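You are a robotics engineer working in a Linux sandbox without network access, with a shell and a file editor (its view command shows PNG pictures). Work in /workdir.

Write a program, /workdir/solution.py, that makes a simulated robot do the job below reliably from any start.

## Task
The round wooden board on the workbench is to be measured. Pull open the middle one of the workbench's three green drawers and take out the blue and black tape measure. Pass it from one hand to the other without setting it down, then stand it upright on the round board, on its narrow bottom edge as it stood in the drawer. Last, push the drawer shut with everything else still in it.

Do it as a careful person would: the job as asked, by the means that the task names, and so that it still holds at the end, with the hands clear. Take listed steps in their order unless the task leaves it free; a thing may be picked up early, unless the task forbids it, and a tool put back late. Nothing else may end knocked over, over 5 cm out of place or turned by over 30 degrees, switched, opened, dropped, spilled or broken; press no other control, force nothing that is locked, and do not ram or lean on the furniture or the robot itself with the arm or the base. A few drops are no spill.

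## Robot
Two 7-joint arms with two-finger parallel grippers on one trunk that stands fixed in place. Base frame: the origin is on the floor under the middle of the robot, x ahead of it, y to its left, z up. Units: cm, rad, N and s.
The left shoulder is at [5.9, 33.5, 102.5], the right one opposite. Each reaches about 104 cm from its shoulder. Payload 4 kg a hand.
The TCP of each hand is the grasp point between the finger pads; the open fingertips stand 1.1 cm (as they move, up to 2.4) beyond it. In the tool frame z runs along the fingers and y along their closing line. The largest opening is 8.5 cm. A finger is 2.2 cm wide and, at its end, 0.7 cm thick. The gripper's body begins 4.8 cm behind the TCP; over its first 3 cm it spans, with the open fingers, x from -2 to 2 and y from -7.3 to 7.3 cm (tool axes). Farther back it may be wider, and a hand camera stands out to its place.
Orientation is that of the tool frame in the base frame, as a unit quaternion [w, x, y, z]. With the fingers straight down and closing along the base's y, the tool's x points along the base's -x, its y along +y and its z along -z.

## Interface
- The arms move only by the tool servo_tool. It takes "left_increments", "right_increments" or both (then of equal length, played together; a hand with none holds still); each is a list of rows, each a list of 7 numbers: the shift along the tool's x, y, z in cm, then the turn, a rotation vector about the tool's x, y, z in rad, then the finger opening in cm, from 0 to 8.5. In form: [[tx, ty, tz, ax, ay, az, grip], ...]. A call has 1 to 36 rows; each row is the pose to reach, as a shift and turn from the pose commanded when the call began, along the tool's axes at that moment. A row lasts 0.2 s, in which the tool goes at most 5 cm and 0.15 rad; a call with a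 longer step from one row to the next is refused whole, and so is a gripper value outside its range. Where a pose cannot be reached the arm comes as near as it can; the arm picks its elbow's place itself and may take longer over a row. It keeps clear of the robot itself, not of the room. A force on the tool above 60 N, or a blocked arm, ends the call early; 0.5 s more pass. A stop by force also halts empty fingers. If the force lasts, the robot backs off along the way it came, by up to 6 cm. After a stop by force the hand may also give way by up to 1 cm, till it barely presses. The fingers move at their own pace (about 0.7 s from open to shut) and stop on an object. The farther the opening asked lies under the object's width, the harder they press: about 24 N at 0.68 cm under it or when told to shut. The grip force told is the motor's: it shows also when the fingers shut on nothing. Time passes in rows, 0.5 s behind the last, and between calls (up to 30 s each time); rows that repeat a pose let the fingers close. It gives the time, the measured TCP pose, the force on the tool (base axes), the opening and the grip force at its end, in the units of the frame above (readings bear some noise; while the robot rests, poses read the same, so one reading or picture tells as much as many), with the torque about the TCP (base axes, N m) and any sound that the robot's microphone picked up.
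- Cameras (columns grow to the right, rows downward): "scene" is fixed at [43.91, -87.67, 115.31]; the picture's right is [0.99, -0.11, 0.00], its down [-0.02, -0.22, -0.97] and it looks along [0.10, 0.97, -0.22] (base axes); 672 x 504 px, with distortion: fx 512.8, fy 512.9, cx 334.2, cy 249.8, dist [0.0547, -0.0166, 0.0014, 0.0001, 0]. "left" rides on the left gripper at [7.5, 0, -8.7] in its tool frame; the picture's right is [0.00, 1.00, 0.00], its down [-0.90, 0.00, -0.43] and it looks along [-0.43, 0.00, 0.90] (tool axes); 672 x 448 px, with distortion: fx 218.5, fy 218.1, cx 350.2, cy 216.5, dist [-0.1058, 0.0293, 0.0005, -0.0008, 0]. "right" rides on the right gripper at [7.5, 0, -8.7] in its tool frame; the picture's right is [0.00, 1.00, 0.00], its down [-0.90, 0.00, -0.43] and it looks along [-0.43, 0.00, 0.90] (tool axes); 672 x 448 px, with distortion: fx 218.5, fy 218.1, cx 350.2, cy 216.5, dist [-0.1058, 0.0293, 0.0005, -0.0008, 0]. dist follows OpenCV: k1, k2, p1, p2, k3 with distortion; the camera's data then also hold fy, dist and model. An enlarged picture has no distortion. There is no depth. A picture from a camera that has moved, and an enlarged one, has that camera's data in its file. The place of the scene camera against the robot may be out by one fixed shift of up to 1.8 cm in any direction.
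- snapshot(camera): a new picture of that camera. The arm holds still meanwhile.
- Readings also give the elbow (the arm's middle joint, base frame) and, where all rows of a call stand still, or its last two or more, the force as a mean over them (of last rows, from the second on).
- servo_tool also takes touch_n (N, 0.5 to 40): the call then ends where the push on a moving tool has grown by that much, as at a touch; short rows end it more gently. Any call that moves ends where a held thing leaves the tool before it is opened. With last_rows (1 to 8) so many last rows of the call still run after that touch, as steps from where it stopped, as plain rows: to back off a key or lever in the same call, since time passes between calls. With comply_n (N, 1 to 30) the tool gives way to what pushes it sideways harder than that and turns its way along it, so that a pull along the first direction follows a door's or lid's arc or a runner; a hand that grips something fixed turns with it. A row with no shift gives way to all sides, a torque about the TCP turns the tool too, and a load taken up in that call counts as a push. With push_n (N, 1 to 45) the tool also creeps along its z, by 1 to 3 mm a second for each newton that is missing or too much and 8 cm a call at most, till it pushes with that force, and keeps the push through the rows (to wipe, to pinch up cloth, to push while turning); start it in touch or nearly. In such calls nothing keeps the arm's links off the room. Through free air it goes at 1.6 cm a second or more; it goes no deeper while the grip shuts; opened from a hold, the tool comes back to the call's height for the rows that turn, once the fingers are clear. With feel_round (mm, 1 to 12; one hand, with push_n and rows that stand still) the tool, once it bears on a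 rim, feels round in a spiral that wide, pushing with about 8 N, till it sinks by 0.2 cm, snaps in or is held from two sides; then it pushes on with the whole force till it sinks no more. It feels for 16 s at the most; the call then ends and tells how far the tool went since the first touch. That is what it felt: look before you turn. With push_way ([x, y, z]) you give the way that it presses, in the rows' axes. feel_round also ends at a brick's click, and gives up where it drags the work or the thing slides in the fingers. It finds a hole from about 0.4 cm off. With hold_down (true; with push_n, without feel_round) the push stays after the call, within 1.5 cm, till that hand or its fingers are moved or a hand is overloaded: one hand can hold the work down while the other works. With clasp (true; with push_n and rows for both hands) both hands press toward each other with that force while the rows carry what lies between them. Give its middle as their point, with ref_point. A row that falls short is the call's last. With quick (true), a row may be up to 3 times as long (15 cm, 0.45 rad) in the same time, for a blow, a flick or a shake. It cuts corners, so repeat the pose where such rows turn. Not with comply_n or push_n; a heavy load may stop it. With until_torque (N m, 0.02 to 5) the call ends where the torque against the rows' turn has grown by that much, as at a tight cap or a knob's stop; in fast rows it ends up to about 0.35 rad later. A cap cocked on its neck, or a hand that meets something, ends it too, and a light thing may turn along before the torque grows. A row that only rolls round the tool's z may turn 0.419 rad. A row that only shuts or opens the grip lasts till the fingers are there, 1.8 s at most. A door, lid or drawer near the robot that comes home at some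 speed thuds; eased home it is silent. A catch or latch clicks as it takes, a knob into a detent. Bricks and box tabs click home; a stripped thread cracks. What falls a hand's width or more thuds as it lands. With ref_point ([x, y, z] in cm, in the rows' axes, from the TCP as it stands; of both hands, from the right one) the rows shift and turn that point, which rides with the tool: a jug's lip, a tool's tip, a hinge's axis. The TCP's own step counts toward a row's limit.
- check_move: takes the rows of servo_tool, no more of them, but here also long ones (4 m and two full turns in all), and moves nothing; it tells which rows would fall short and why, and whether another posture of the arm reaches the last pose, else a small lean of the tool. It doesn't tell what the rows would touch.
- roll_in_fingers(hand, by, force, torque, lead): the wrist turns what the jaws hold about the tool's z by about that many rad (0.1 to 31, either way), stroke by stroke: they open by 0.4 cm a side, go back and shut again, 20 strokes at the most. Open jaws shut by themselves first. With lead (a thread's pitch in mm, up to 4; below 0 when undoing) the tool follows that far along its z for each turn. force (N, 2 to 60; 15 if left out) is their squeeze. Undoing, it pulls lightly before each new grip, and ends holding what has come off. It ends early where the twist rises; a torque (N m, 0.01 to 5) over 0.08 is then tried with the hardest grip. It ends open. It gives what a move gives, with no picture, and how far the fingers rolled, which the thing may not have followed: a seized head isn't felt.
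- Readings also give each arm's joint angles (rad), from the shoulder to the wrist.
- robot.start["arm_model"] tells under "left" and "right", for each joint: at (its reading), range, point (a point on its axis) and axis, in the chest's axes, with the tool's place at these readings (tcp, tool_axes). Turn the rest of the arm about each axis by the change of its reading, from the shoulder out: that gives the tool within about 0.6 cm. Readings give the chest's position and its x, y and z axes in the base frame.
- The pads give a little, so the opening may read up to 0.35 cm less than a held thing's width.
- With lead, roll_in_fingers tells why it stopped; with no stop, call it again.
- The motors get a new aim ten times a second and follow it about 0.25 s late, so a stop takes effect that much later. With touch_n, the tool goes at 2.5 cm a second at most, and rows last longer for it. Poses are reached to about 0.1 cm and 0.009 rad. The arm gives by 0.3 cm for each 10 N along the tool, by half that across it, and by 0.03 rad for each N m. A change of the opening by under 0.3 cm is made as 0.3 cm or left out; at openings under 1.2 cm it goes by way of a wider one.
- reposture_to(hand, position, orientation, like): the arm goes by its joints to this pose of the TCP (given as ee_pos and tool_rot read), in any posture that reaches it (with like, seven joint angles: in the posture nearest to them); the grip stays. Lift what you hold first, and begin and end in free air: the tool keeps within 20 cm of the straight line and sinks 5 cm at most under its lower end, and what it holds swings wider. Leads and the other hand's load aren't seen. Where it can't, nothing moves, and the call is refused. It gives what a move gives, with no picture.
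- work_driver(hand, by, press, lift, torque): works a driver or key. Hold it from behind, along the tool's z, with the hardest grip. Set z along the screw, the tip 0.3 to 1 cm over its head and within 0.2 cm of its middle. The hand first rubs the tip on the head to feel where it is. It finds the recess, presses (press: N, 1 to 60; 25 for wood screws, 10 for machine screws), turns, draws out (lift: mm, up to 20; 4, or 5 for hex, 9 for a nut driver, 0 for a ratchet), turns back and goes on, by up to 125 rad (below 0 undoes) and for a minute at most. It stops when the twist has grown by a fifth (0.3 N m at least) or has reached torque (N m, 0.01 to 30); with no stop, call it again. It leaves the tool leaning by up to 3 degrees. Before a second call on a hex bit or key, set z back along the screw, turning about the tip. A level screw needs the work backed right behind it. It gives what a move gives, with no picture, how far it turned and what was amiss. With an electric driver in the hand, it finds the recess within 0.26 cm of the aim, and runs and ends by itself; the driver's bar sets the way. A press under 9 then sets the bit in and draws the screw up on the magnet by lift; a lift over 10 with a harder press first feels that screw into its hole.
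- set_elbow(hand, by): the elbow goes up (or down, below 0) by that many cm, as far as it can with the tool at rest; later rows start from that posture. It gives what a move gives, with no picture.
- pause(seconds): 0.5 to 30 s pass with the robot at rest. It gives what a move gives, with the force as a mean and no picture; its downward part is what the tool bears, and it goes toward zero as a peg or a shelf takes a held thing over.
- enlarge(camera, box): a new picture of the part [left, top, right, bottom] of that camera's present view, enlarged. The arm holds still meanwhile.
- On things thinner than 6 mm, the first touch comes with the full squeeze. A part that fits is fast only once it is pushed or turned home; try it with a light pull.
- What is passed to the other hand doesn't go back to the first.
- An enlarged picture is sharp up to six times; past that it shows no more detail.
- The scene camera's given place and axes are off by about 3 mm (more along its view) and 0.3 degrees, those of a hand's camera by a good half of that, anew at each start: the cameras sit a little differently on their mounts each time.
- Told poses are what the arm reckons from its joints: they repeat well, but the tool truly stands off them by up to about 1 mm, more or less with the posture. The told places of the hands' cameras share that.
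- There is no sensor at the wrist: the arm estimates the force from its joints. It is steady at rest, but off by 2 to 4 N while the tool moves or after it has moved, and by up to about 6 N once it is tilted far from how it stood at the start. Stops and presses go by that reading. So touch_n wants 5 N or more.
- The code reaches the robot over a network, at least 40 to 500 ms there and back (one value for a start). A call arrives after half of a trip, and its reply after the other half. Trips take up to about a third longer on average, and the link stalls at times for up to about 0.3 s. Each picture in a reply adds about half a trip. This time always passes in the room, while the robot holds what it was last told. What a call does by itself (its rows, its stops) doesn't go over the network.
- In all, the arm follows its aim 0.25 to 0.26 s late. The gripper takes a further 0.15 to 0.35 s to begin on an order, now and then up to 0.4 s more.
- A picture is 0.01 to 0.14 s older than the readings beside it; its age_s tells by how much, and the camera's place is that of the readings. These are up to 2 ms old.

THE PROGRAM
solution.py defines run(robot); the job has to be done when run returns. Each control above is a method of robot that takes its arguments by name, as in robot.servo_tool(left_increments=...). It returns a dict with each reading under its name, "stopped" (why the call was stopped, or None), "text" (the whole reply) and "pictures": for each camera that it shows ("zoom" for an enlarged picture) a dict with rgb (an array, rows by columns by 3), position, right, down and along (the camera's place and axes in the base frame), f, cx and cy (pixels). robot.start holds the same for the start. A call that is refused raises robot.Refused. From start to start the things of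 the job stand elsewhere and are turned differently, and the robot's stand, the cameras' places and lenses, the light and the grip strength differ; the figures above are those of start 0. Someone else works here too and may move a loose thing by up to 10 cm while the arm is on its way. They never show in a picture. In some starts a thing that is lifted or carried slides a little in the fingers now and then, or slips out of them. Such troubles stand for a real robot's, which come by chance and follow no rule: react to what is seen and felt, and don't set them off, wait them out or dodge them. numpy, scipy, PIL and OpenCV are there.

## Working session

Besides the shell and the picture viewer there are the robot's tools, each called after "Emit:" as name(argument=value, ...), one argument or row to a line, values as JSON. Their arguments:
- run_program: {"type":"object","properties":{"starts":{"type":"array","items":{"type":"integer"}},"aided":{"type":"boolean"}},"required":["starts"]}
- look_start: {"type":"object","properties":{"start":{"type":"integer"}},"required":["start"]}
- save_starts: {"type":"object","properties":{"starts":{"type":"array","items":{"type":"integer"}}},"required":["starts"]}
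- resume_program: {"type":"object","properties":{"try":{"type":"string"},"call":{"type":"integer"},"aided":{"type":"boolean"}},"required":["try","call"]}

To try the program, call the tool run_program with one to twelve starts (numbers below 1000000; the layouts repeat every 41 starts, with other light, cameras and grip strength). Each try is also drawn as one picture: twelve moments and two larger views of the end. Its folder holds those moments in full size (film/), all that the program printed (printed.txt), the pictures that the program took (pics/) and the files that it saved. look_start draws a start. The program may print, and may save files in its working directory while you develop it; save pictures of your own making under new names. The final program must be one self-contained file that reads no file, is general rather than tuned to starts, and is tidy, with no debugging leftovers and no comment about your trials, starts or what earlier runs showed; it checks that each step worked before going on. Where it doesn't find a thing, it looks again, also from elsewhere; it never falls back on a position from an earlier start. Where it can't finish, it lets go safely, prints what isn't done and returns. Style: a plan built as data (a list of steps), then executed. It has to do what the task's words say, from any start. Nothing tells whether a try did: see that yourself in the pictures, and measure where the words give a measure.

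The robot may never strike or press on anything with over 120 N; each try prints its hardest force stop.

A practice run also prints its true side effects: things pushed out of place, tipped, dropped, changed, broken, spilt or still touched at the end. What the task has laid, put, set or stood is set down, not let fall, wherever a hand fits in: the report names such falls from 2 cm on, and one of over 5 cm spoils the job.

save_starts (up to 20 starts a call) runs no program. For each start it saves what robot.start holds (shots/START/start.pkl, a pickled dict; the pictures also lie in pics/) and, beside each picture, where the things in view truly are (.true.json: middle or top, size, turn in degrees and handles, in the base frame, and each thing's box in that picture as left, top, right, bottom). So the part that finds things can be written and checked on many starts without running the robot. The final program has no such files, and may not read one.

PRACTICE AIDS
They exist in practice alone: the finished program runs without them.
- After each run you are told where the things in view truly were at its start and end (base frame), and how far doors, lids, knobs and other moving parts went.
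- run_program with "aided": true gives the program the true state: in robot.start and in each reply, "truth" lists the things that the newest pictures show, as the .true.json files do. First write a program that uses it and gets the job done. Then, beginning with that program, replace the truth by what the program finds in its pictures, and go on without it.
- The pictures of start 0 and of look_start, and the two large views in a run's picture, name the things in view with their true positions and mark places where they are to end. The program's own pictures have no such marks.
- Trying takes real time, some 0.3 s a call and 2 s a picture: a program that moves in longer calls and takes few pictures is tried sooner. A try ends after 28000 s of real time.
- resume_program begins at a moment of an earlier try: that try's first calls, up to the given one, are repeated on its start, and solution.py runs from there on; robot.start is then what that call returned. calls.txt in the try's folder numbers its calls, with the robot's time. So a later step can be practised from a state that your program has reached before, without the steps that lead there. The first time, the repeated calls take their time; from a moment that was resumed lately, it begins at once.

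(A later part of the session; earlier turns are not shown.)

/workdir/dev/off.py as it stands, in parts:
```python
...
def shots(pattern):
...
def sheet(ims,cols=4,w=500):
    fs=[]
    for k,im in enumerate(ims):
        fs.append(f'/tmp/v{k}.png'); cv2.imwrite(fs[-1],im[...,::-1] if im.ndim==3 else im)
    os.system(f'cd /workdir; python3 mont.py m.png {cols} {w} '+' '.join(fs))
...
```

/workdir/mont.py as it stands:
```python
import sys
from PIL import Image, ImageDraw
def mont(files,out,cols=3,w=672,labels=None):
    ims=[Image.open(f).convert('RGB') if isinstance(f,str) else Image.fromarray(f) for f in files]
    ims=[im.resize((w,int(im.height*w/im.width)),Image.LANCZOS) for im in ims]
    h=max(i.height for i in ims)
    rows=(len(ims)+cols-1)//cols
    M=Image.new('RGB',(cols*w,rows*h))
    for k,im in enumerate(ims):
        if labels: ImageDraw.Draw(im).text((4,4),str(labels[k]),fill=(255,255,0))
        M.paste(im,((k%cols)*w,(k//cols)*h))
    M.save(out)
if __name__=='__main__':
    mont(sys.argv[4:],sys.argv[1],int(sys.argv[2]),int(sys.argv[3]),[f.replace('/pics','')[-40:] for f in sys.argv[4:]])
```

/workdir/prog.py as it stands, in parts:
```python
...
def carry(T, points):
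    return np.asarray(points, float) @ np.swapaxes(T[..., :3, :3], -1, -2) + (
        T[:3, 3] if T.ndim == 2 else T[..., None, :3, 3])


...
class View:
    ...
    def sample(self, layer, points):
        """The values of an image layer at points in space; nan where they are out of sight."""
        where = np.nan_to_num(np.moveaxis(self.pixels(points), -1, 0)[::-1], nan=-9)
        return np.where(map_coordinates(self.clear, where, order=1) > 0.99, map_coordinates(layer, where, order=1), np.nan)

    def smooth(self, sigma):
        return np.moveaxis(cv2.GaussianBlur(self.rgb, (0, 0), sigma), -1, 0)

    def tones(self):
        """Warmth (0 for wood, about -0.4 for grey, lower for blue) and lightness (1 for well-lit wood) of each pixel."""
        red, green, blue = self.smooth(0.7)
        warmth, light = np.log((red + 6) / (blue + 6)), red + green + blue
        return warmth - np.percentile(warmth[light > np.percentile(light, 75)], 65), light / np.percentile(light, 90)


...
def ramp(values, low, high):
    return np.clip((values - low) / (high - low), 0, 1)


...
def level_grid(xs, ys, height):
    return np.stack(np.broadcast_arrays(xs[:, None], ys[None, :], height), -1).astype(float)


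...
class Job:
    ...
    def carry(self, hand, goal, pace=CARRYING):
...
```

```bash
cd /workdir && for n in 44 57 67; do echo "## $n"; grep -A12 "== pull\|== push" runs/013_start$n/log.txt | cut -c1-150; done
```

```text
## 44
[0 0s] == pull the middle drawer open
    1 serv l p=[40.4  -1.87 84.31] w=8.51,8.51 F=[2.4 1.  1.8] q=[ 1.03  0.82 -0.39  2.15  1.72  1.19  1.88]
    2 serv l p=[47.34 -1.84 75.45] w=3.36,8.51 F=[-0.6  1.1  1.8] q=[ 0.94  1.05 -0.28  2.03  1.97  1.15  1.77]
    3 serv l p=[50.84 -1.95 72.83] w=3.36,8.51 F=[1.5 1.4 2.2] q=[ 0.89  1.11 -0.24  1.96  2.05  1.1   1.78]
    4 serv l p=[50.89 -1.91 72.86] w=0.95,8.51 F=[1.9 1.8 3.5] q=[ 0.89  1.12 -0.23  1.97  2.07  1.11  1.76]
    5 serv l p=[43.26 -1.92 72.86] w=0.95,8.51 F=[8.9 0.5 3.3] q=[ 1.02  1.13 -0.3   2.06  1.95  1.23  1.66]
    6 serv l p=[28.11 -1.93 73.15] w=0.95,8.51 F=[10.1  0.3  5.7] q=[ 1.01  0.95 -0.56  2.16  1.63  0.99  1.82]
    7 serv l p=[28.11 -1.93 73.16] w=3.05,8.51 F=[1.2 3.1 1.8] q=[ 1.01  0.95 -0.56  2.16  1.63  0.99  1.82]
    8 serv l p=[25.34 -1.82 76.83] w=3.05,8.51 F=[1.9 1.4 1.9] q=[ 1.04  0.85 -0.62  2.17  1.48  1.01  1.88]
    9 serv l p=[25.69 -1.86 85.99] w=3.05,8.51 F=[1.9 1.9 2. ] q=[ 0.94  0.62 -0.74  2.13  1.23  1.05  2.19]
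    10 serv r p=[ 41.67 -46.62 110.03] w=3.05,8.51 F=[ 1.2  1.7 -0.9] q=[-1.27  0.49 -1.44  1.48  0.48  1.59  2.65]
    11 serv l p=[41.85 -1.93 92.62] w=3.05,8.51 F=[1.  3.2 1.8] q=[ 0.37  0.66 -0.68  1.48  0.44  1.16  2.01]
    12 serv l p=[41.83 -1.9  92.67] w=8.48,8.51 F=[3.3 2.9 1.9] q=[ 0.37  0.66 -0.68  1.49  0.44  1.15  2.01]
--
[44 113s] == push the drawer shut
    45 repo l p=[45.08 21.29 96.41] w=8.51,8.51 F=[0.9 1.9 1.7] q=[-0.19  0.56 -1.12  1.8  -2.28 -1.35  0.06]
    46 repo l p=[25.92 -1.85 85.72] w=8.51,8.51 F=[0.6 1.9 1.1] q=[ 0.87  0.67 -0.84  2.13 -1.87 -1.13 -0.99]
    47 serv l p=[25.92 -1.79 76.73] w=3.39,8.51 F=[-0.1  1.4  1.9] q=[ 0.98  0.89 -0.69  2.17 -1.62 -1.07 -1.27]
    48 serv l p=[28.45 -1.8  72.94] w=3.39,8.51 F=[2.3 2.5 3.7] q=[ 0.95  0.98 -0.63  2.16 -1.48 -1.05 -1.32]
    49 serv l p=[28.33 -1.89 72.9 ] w=0.95,8.51 F=[0.  1.8 4. ] q=[ 0.95  0.98 -0.63  2.16 -1.49 -1.05 -1.32]
    50 serv l p=[42.63 -1.84 72.72] w=0.95,8.51 F=[-6.4  0.9  2.2] q=[ 0.98  1.15 -0.37  2.07 -1.18 -1.28 -1.47]
    51 serv l p=[49.31 -1.86 72.71] w=0.95,8.51 F=[-9.6  0.1  1.7] q=[ 0.87  1.13 -0.31  1.99 -1.09 -1.17 -1.37]
    52 serv l p=[51.11 -1.85 72.72] w=0.95,8.51 F=[-16.9   1.6   1.7] q=[ 0.84  1.13 -0.29  1.96 -1.07 -1.14 -1.34]
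    53 serv l p=[51.11 -1.84 72.72] w=3.05,8.51 F=[-0.7  1.5  1. ] q=[ 0.84  1.13 -0.29  1.96 -1.07 -1.14 -1.34]
    54 serv l p=[48.51 -1.78 75.67] w=3.05,8.51 F=[0.4 5.2 0. ] q=[ 0.89  1.06 -0.32  2.02 -1.15 -1.18 -1.35]
    55 serv l p=[40.42 -1.74 84.23] w=3.05,8.51 F=[1.3 2.1 3.2] q=[ 1.    0.83 -0.44  2.15 -1.41 -1.23 -1.26]
[56 143s] shut -0.047660577006389815 [ 0.15 -0.27  0.  ] 0.37481406
## 57
[2 3s] == pull the middle drawer open
    3 serv r p=[40.32 13.04 84.37] w=8.52,8.52 F=[ 2.1 -1.2 -1.8] q=[ 1.22  0.89 -0.24  1.77  1.5   1.11  2.17]
    4 serv r p=[47.36 12.94 75.36] w=8.52,3.45 F=[ 2.  -2.5 -2.5] q=[ 1.14  1.09 -0.15  1.67  1.68  1.01  2.05]
    5 serv r p=[50.9  12.88 72.77] w=8.52,3.45 F=[ 1.9 -1.8 -2.3] q=[ 1.09  1.16 -0.12  1.61  1.74  0.96  2.05]
    6 serv r p=[50.94 12.9  72.91] w=8.52,0.96 F=[ 2.8 -3.5  1.1] q=[ 1.09  1.16 -0.12  1.61  1.73  0.96  2.05]
    7 serv r p=[43.46 12.91 72.88] w=8.52,0.96 F=[ 9.7 -1.7  1.4] q=[ 1.21  1.14 -0.16  1.7   1.67  1.05  1.95]
    8 serv r p=[28.09 12.93 73.21] w=8.52,0.96 F=[ 9.6 -4.7  3.9] q=[ 1.18  0.98 -0.42  1.78  1.34  0.94  2.16]
    9 serv r p=[28.09 12.93 73.21] w=8.52,3.0 F=[ 1.  -1.4 -1.2] q=[ 1.18  0.98 -0.42  1.78  1.34  0.94  2.16]
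    10 serv r p=[25.12 13.06 76.76] w=8.52,3.0 F=[ 0.9  0.  -1.7] q=[ 1.2   0.91 -0.47  1.79  1.25  0.99  2.21]
    11 serv r p=[25.7  12.97 86.01] w=8.52,3.0 F=[ 0.7 -0.4 -1.7] q=[ 1.14  0.74 -0.56  1.75  1.1   1.11  2.41]
    12 serv l p=[ 35.2   58.06 109.97] w=8.52,3.0 F=[1.6 0.4 0.7] q=[ 1.45 -0.39  1.78  1.52  0.37  1.54  1.21]
    13 serv r p=[41.71 13.03 92.71] w=8.52,3.0 F=[-0.6 -0.8 -1.5] q=[ 0.67  0.8  -0.52  1.14  0.37  1.29  1.98]
    14 serv r p=[41.74 13.01 92.69] w=8.52,8.52 F=[-0.6 -0.4 -0.7] q=[ 0.67  0.8  -0.52  1.14  0.38  1.29  1.98]
--
[45 118s] == push the drawer shut
    46 repo r p=[ 43.29 -18.82  97.06] w=8.52,8.52 F=[ 0.6 -0.7  0.6] q=[ 1.13  0.56  0.58  1.65  0.3   1.31 -0.09]
    47 repo r p=[25.85 13.08 85.71] w=8.52,8.52 F=[ 1.4 -1.1 -0.8] q=[ 1.25  0.7  -0.38  1.75  1.    1.01 -0.67]
    48 serv r p=[25.83 13.12 76.74] w=8.52,3.35 F=[ 0.4 -1.5 -0.3] q=[ 1.31  0.87 -0.29  1.8   1.16  0.87 -0.88]
    49 serv r p=[28.15 13.03 72.96] w=8.52,3.35 F=[ 0.4  0.  -1.7] q=[ 1.28  0.95 -0.25  1.78  1.24  0.82 -0.93]
    50 serv r p=[28.22 13.13 73.02] w=8.52,0.96 F=[ 2.6 -0.7  1.9] q=[ 1.28  0.95 -0.25  1.78  1.24  0.81 -0.93]
    51 serv r p=[42.3  13.1  72.78] w=8.52,0.96 F=[-3.5 -3.3  1. ] q=[ 1.35  1.13  0.02  1.7   1.56  0.9  -1.19]
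    52 serv r p=[49.4  13.09 72.8 ] w=8.52,0.96 F=[-4.2 -1.2  0. ] q=[ 1.23  1.14  0.06  1.63  1.63  0.82 -1.12]
    53 serv r p=[51.16 13.09 72.77] w=8.52,0.96 F=[-14.1  -2.5   3.4] q=[ 1.2   1.15  0.07  1.61  1.65  0.8  -1.11]
[53 143s] serv right heard: thud
    54 serv r p=[51.15 13.1  72.77] w=8.52,3.0 F=[ 1.7 -1.5 -1.8] q=[ 1.2   1.15  0.07  1.61  1.65  0.8  -1.11]
    55 serv r p=[48.55 12.74 75.32] w=8.52,3.0 F=[ 1.8 -2.1 -1. ] q=[ 1.24  1.08  0.05  1.67  1.61  0.84 -1.09]
    56 serv r p=[40.53 13.07 84.34] w=8.52,3.0 F=[ 2.4 -1.3 -2. ] q=[ 1.35  0.87 -0.03  1.78  1.43  0.96 -0.97]
## 67
[10 8s] == pull the middle drawer open
    11 serv r p=[36.46 26.97 84.31] w=8.51,8.51 F=[-1.7  0.   0.1] q=[1.31 0.83 0.03 1.89 2.4  0.6  1.89]
    12 serv r p=[41.46 31.82 75.33] w=8.51,3.36 F=[-2.9 -1.9  0. ] q=[1.23 1.09 0.02 1.63 2.48 0.59 1.86]
    13 serv r p=[44.06 34.32 72.83] w=8.51,3.4 F=[-0.8 -2.6  0.4] q=[1.21 1.18 0.04 1.48 2.47 0.52 1.89]
    14 serv r p=[44.18 34.46 73.04] w=8.51,0.97 F=[-0.5  1.   3.1] q=[1.21 1.18 0.04 1.48 2.47 0.52 1.89]
    15 serv r p=[38.74 29.03 73.05] w=8.51,0.97 F=[5.1 5.3 4.4] q=[ 1.24  1.12 -0.02  1.74  2.54  0.74  1.77]
    16 serv r p=[28.7  18.99 73.23] w=8.51,0.97 F=[ 8.9  2.9 11.2] q=[ 1.33  0.98 -0.09  2.08  2.41  0.78  1.74]
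    17 serv r p=[28.69 18.99 73.24] w=8.51,3.04 F=[-1.1 -1.7  0.9] q=[ 1.33  0.98 -0.09  2.08  2.41  0.78  1.74]
    18 serv r p=[25.51 16.53 75.83] w=8.51,3.04 F=[-2.  -2.9 -0.1] q=[ 1.38  0.88 -0.11  2.18  2.35  0.77  1.75]
    19 serv r p=[26.35 16.76 85.39] w=8.51,3.04 F=[-3.  -0.9  0.8] q=[ 1.43  0.62 -0.03  2.18  2.12  0.58  2.  ]
    20 serv l p=[ 12.54  71.03 109.96] w=8.51,3.04 F=[ 3.1 -0.9  0.5] q=[-0.68  0.22  0.93  1.51 -0.18  1.5  -1.35]
    21 serv r p=[33.41 24.07 89.11] w=8.51,3.04 F=[-2.1  0.9  0.2] q=[ 1.    0.72 -0.33  1.43  0.55  0.76  2.34]
    22 serv r p=[33.42 24.01 89.11] w=8.51,8.51 F=[-2.1 -2.4  0.4] q=[ 1.    0.72 -0.33  1.43  0.55  0.76  2.34]
--
[56 139s] == push the drawer shut
[57 139s] REFUSED reposture_to it found no way there; nothing moved
    58 repo r p=[ 69.13 -38.89 112.07] w=8.51,4.88 F=[-1.9 -2.  -0.4] q=[ 0.12  0.55  0.93  1.74  1.41 -1.34  2.15]
    59 repo r p=[ 69.34   1.72 112.5 ] w=8.51,4.88 F=[-1.4 -2.4  0.7] q=[ 0.64  0.62  0.27  1.96  0.16 -1.07  2.15]
    60 repo r p=[26.23 16.99 85.05] w=8.51,4.88 F=[-1.8 -1.8  1.5] q=[ 1.14  0.68 -0.41  2.17 -1.09 -0.77  2.17]
    61 serv r p=[26.23 16.96 76.02] w=8.51,3.36 F=[-2.3 -0.9  0.8] q=[ 1.15  0.94 -0.4   2.17 -0.85 -0.95  1.94]
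    62 serv r p=[28.55 19.12 72.86] w=8.51,3.36 F=[-2.9 -0.5  1.1] q=[ 1.13  1.03 -0.36  2.08 -0.78 -0.93  1.95]
    63 serv r p=[28.62 19.21 72.96] w=8.51,0.97 F=[-1.1  0.3  3.2] q=[ 1.13  1.03 -0.36  2.08 -0.78 -0.93  1.95]
    64 serv r p=[37.9  28.49 72.82] w=8.51,0.97 F=[-6.6 -6.9  7.5] q=[ 1.07  1.15 -0.29  1.75 -0.67 -0.86  2.02]
    65 serv r p=[42.84 33.45 72.8 ] w=8.51,0.97 F=[-7.8 -5.8  7.4] q=[ 1.05  1.19 -0.25  1.52 -0.72 -0.7   2.15]
    66 serv r p=[44.26 34.88 72.7 ] w=8.51,0.97 F=[-12.3  -9.6   8. ] q=[ 1.05  1.21 -0.23  1.45 -0.73 -0.64  2.17]
[66 172s] serv right heard: thud
    67 serv r p=[44.26 34.88 72.71] w=8.51,3.04 F=[-2.7 -0.9  1. ] q=[ 1.05  1.21 -0.23  1.45 -0.73 -0.64  2.17]
```

View /workdir/runs/013_start52/film.png

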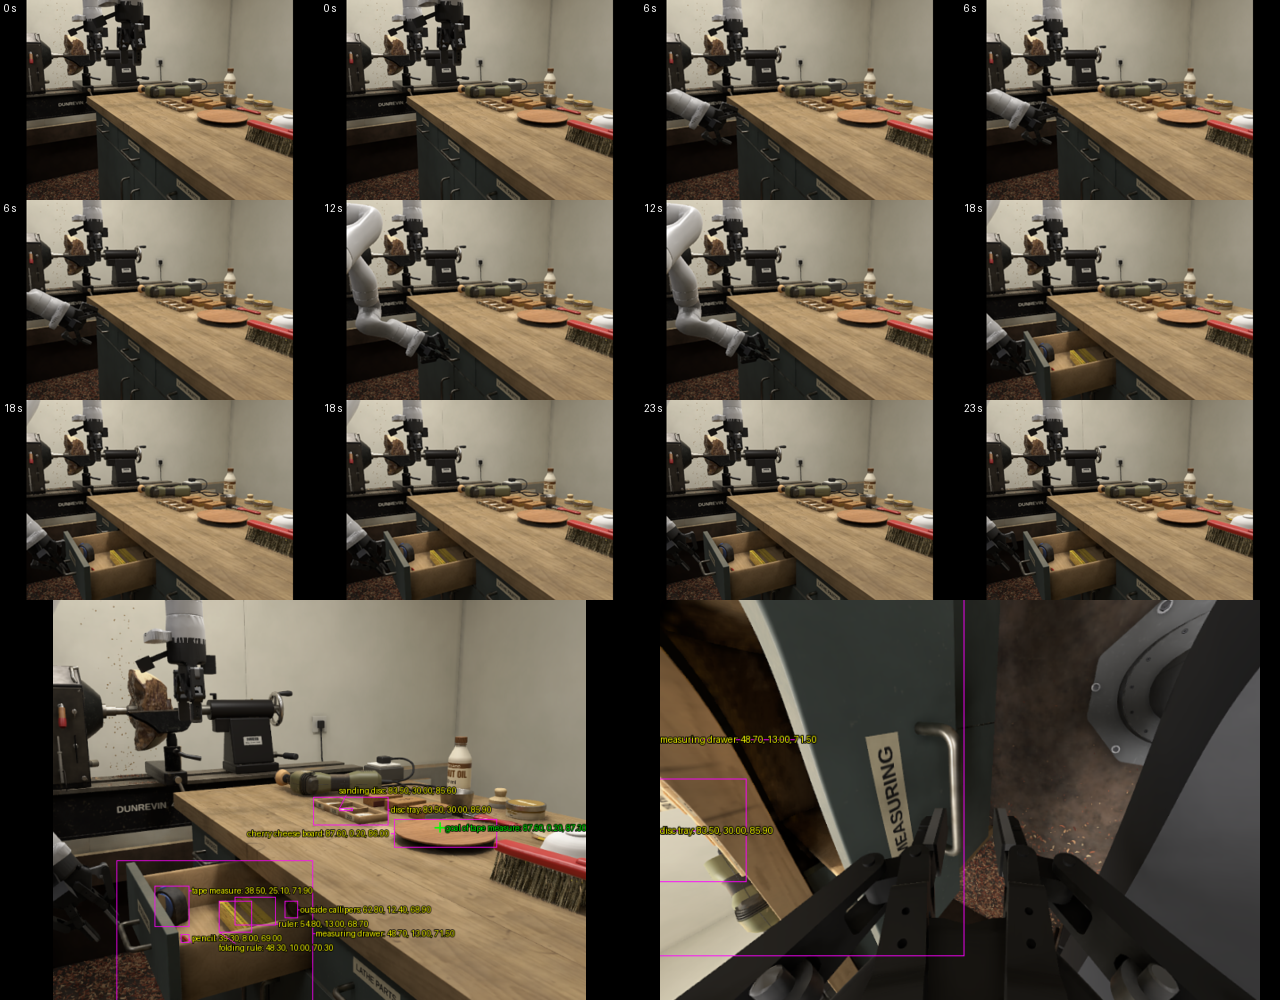

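```bash
cd /workdir && cat > t3.py <<'E'
from dev.off import *
ims=[]
for s in shots('013*'):
    if not (s['step'].startswith('find the round') or s['step'].startswith('stand')): continue
    if not any(k in s['name'] for k in ('56/002','56/005','60/051','60/055','48/051','48/053','55/051','55/05','57/00')): continue
    v=s['view']; red,green,blue=v.smooth(0.8); warmth,light=v.tones()
    redness=np.log((red + 6) / (green + 6)) - 0.25 * warmth
    wooden=(ramp(warmth, -0.3, -0.15) * ramp(light, 0.35, 0.5)>0.9)&(v.clear>0)
    pl=np.median(redness[wooden])
    im=np.clip((redness-pl)*1000+100,0,255).astype(np.uint8); im=np.dstack([im]*3); im[~wooden]=(0,0,90)
    print(s['name'],pl)
    ims+=[s['pic']['rgb'],im]
sheet(ims[:16],4,490)
E
python3 t3.py
```

```text
013_start48/051_right 0.13925885
013_start48/053_right 0.10704705
013_start55/054_right 0.22828928
013_start55/056_right 0.22782299
013_start56/002_left 0.19852038
013_start56/005_right 0.22776937
013_start57/002_left 0.24493462
013_start60/051_right 0.064424396
013_start60/055_right 0.06484026
```

View /workdir/m.png

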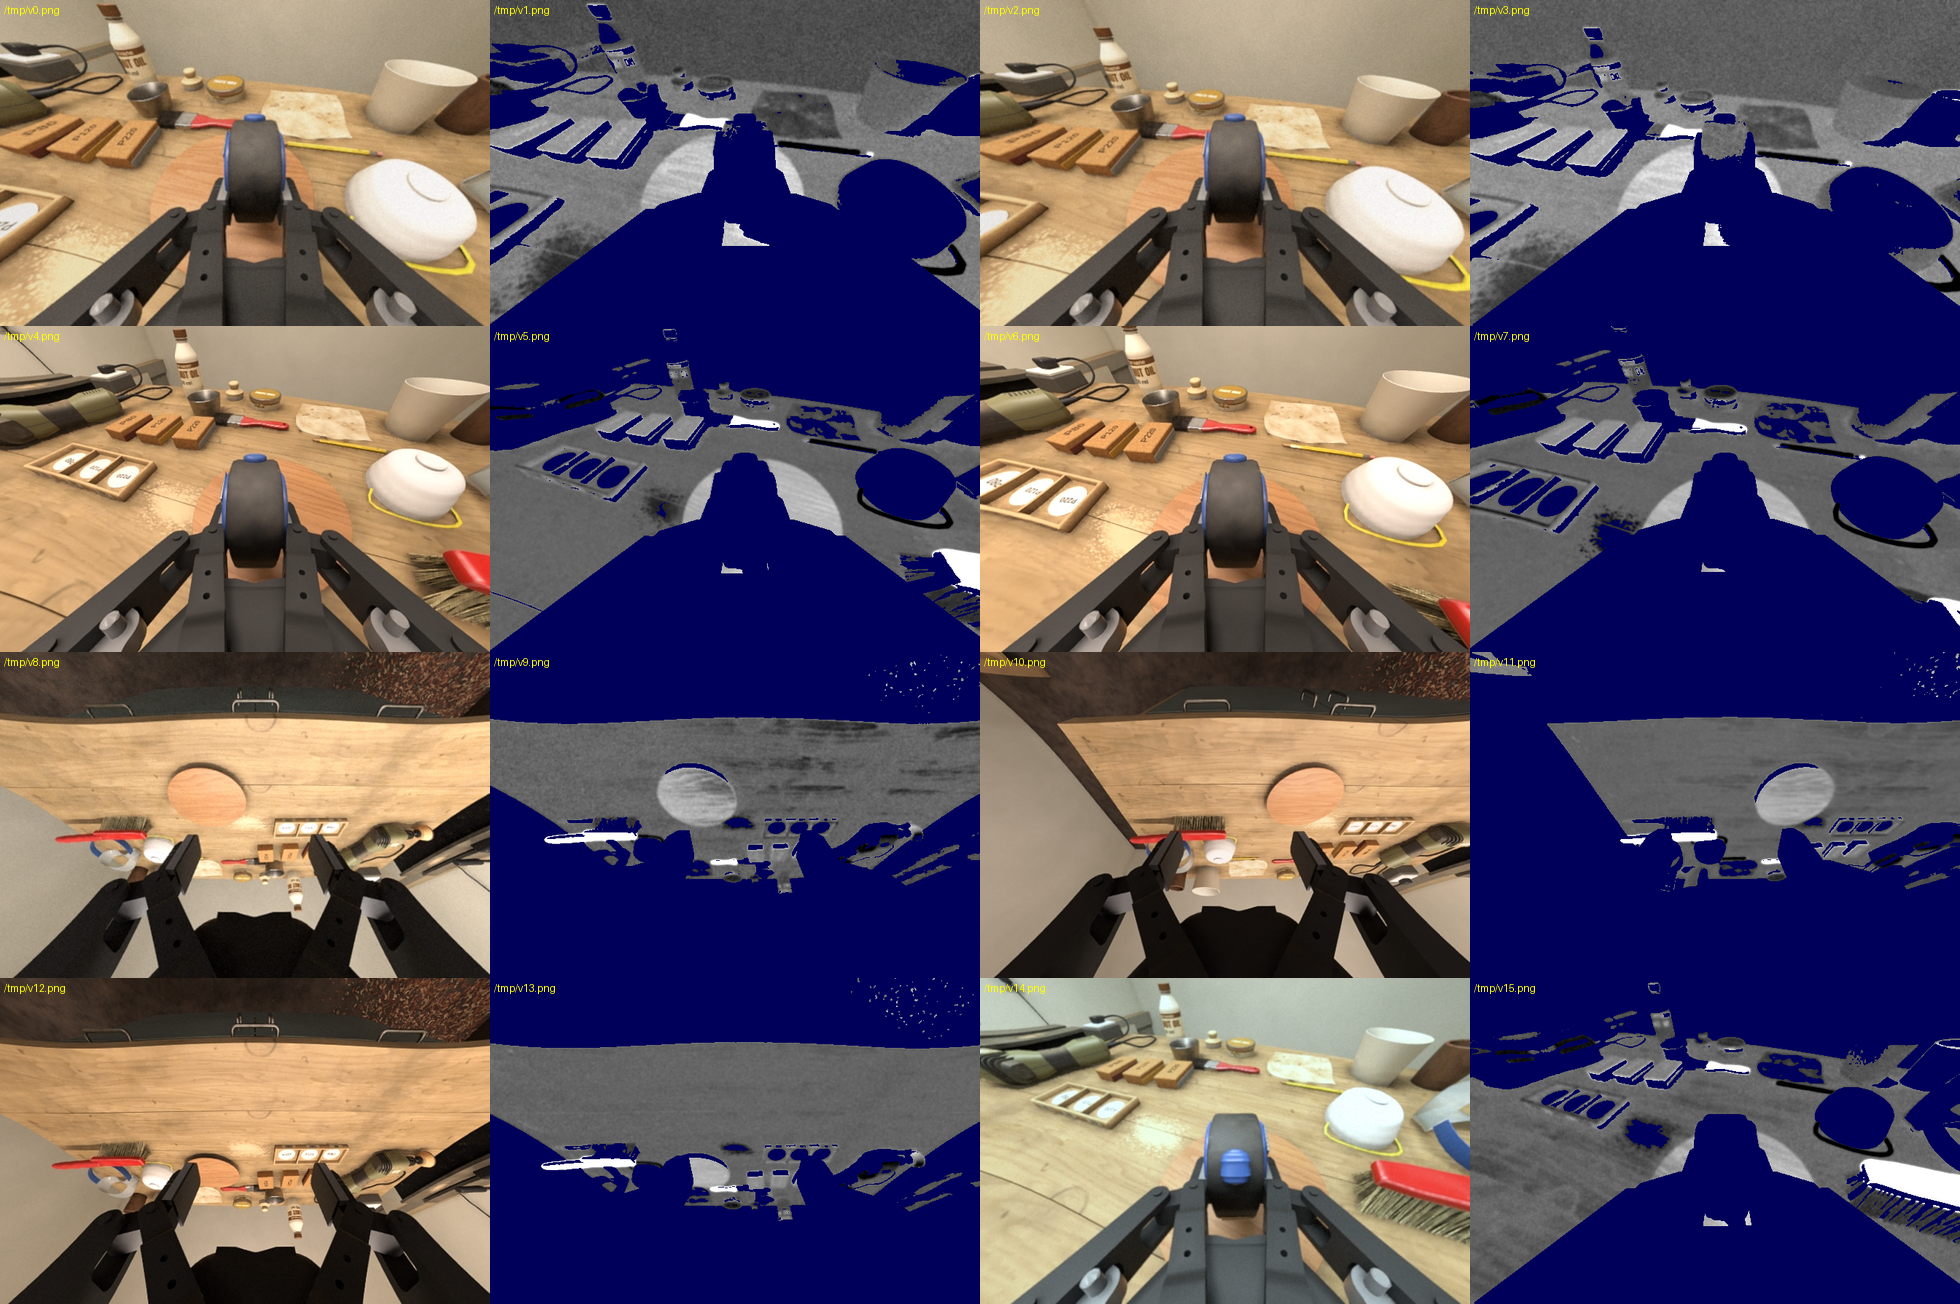

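```bash
cd /workdir && cat > t3.py <<'E'
from dev.off import *
rows=[]
for s in shots('01[23]*'):
    v=s['view']; j=s['job']
    if not hasattr(j,'bench'): continue
    red,green,blue=v.smooth(0.7); warmth=np.log((red+6)/(blue+6)); light=red+green+blue
    g=carry(j.bench,level_grid(np.arange(2,45,.7),np.arange(-60,60,.7),85.))
    w=v.sample(warmth,g); l=v.sample(light,g); ok=np.isfinite(w)
    top=ok&(l>np.nanpercentile(l,50)) if ok.sum()>50 else ok
    old=np.percentile(warmth[light > np.percentile(light, 75)], 65)
    L=np.percentile(light,90)
    new=np.percentile(warmth[light>0.55*L],80)
    # finger colour
    fm=(v.clear==0); fm=cv2.erode(fm.astype(np.uint8),np.ones((15,15),np.uint8))>0
    print(s['name'][4:],s['step'][:6],ok.sum(),np.round([np.median(w[top]) if ok.sum()>50 else np.nan,old,new,np.median(warmth[fm]) if fm.any() else 0],2),int(np.median(l[top])) if ok.sum()>50 else 0,int(L),int(np.median(light[fm])) if fm.any() else 0)
E
python3 t3.py 2>/dev/null
```

```text
start0/019_left pull t 437 [0.44 0.48 0.51 0.07] 493 429 60
start0/021_left take t 434 [0.44 0.47 0.51 0.06] 531 462 68
start0/024_left take t 697 [0.42 0.47 0.5  0.11] 490 452 64
start0/026_left take t 571 [0.41 0.48 0.51 0.11] 545 483 63
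start0/034_left take t 0 [ nan 0.53 0.61 0.19] 0 446 88
start0/047_right pass i 4361 [0.51 0.5  0.59 0.07] 402 406 153
start0/048_left pass i 2998 [0.43 0.42 0.52 0.2 ] 500 506 97
start0/059_right stand  6333 [0.52 0.52 0.55 0.07] 391 407 178
start0/061_right stand  6353 [0.52 0.52 0.55 0.07] 386 402 175
start0/063_right stand  6354 [0.52 0.52 0.55 0.07] 395 411 179
start1/019_right pull t 465 [0.55 0.59 0.64 0.19] 388 323 41
start1/025_left take t 307 [0.48 0.59 0.64 0.38] 448 358 50
start1/037_right pass i 4080 [0.53 0.53 0.56 0.12] 445 456 173
start1/038_left pass i 2943 [0.47 0.47 0.51 0.4 ] 468 469 70
start1/050_right stand  7150 [0.53 0.51 0.56 0.11] 441 465 205
start1/053_right stand  7244 [0.53 0.52 0.56 0.11] 465 486 206
start1/055_right stand  7216 [0.53 0.52 0.57 0.11] 428 448 190
start13/020_left pull t 412 [0.38 0.41 0.44 0.  ] 488 448 64
start13/027_left take t 215 [0.35 0.42 0.45 0.15] 538 447 50
start13/042_right pass i 4055 [0.46 0.15 0.48 0.02] 406 448 125
start13/043_left pass i 3789 [0.37 0.34 0.41 0.21] 469 492 83
start13/054_right stand  1206 [0.46 0.43 0.49 0.02] 412 439 148
start13/057_right stand  1256 [0.46 0.44 0.49 0.02] 399 430 139
start13/059_right stand  1270 [0.46 0.44 0.49 0.02] 398 426 138
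start14/018_left pull t 399 [0.33 0.5  0.61 0.24] 689 625 117
start26/020_right pull t 953 [0.52 0.54 0.57 0.18] 422 391 52
start44/018_left pull t 1063 [0.57 0.6  0.64 0.25] 450 429 54
start44/025_left take t 407 [0.56 0.63 0.73 0.37] 440 353 37
start44/039_right pass i 3828 [0.55 0.56 0.59 0.15] 496 500 198
start44/040_left pass i 2888 [0.56 0.56 0.6  0.51] 458 471 68
start44/051_right stand  1265 [0.55 0.55 0.6  0.16] 490 556 172
start44/058_right stand  3435 [0.56 0.56 0.59 0.14] 497 509 200
start44/076_left push t 4128 [0.55 0.29 0.34 0.23] 432 428 60
start48/018_right pull t 1145 [0.55 0.59 0.63 0.26] 526 486 67
start48/024_left take t 0 [ nan 0.69 0.76 0.38] 0 390 65
start48/038_right pass i 4041 [0.54 0.55 0.58 0.16] 513 522 200
start48/039_left pass i 2390 [0.52 0.53 0.59 0.39] 504 512 85
start48/051_right stand  1116 [0.53 0.37 0.58 0.16] 515 596 203
start48/053_right stand  984 [0.54 0.31 0.57 0.15] 512 600 221
start48/055_right stand  1349 [0.55 0.54 0.6  0.18] 498 545 173
start48/064_right stand  2777 [0.54 0.52 0.59 0.16] 546 569 206
start48/081_right push t 4056 [0.51 0.26 0.34 0.3 ] 559 543 64
start55/024_left pull t 450 [0.57 0.61 0.65 0.27] 404 373 49
start55/028_left take t 0 [ nan 0.67 0.75 0.32] 0 275 40
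start55/042_right pass i 3939 [0.58 0.52 0.65 0.19] 528 541 151
start55/043_left pass i 3366 [0.56 0.52 0.6  0.32] 398 408 79
start55/054_right stand  3718 [0.58 0.57 0.61 0.16] 503 534 204
start55/056_right stand  2452 [0.57 0.57 0.61 0.16] 536 573 202
start55/064_right stand  5452 [0.58 0.57 0.61 0.16] 534 556 219
start56/002_left find t 9901 [0.49 0.5  0.54 0.23] 591 603 70
start56/005_right find t 8430 [0.53 0.53 0.56 0.31] 538 535 57
start56/007_left find t 8730 [0.48 0.49 0.52 0.23] 593 600 69
start57/002_left find t 9872 [0.59 0.59 0.63 0.32] 529 540 60
start57/020_right pull t 1079 [0.5  0.54 0.57 0.18] 507 477 63
start57/026_left take t 0 [ nan 0.74 0.8  0.42] 0 419 83
start57/040_right pass i 4006 [0.49 0.49 0.52 0.08] 521 522 207
start57/041_left pass i 2395 [0.57 0.58 0.64 0.43] 550 563 93
start57/052_right stand  1411 [0.48 0.44 0.52 0.09] 523 612 187
start57/060_right stand  4030 [0.48 0.47 0.52 0.09] 534 552 197
start57/077_right push t 4045 [0.47 0.22 0.28 0.17] 544 532 80
start60/019_right pull t 568 [0.34 0.39 0.45 0.  ] 623 515 87
start60/025_left take t 28 [ nan 0.66 0.74 0.46] 0 512 80
start60/039_right pass i 3766 [ 0.32  0.29  0.38 -0.08] 593 598 213
start60/040_left pass i 2869 [0.52 0.53 0.64 0.39] 606 615 124
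start60/051_right stand  4743 [ 0.31  0.3   0.35 -0.08] 576 596 266
start60/053_right stand  4781 [ 0.31  0.3   0.35 -0.08] 545 563 243
start60/055_right stand  4763 [ 0.31  0.3   0.35 -0.08] 602 622 271
start67/028_right pull t 2009 [0.59 0.61 0.64 0.37] 528 454 43
start67/034_right take t 609 [0.57 0.67 0.71 0.59] 527 475 55
start67/049_left pass i 2369 [ 0.44  0.12  0.44 -0.01] 439 468 147
start67/050_right pass i 3678 [0.62 0.3  0.62 0.5 ] 502 544 75
start67/062_left stand  3381 [ 0.42  0.41  0.45 -0.01] 581 610 237
start67/070_left stand  5362 [ 0.43  0.41  0.45 -0.01] 516 535 213
start67/091_right push t 4078 [0.57 0.33 0.4  0.31] 553 557 77
```

```bash
cd /workdir && python3 mont.py m.png 3 650 runs/013_start55/pics/064_right.png runs/013_start48/pics/064_right.png runs/013_start44/pics/058_right.png runs/013_start44/pics/076_left.png runs/013_start67/pics/049_left.png runs/013_start67/pics/050_right.png
```

```text
(no output)
```

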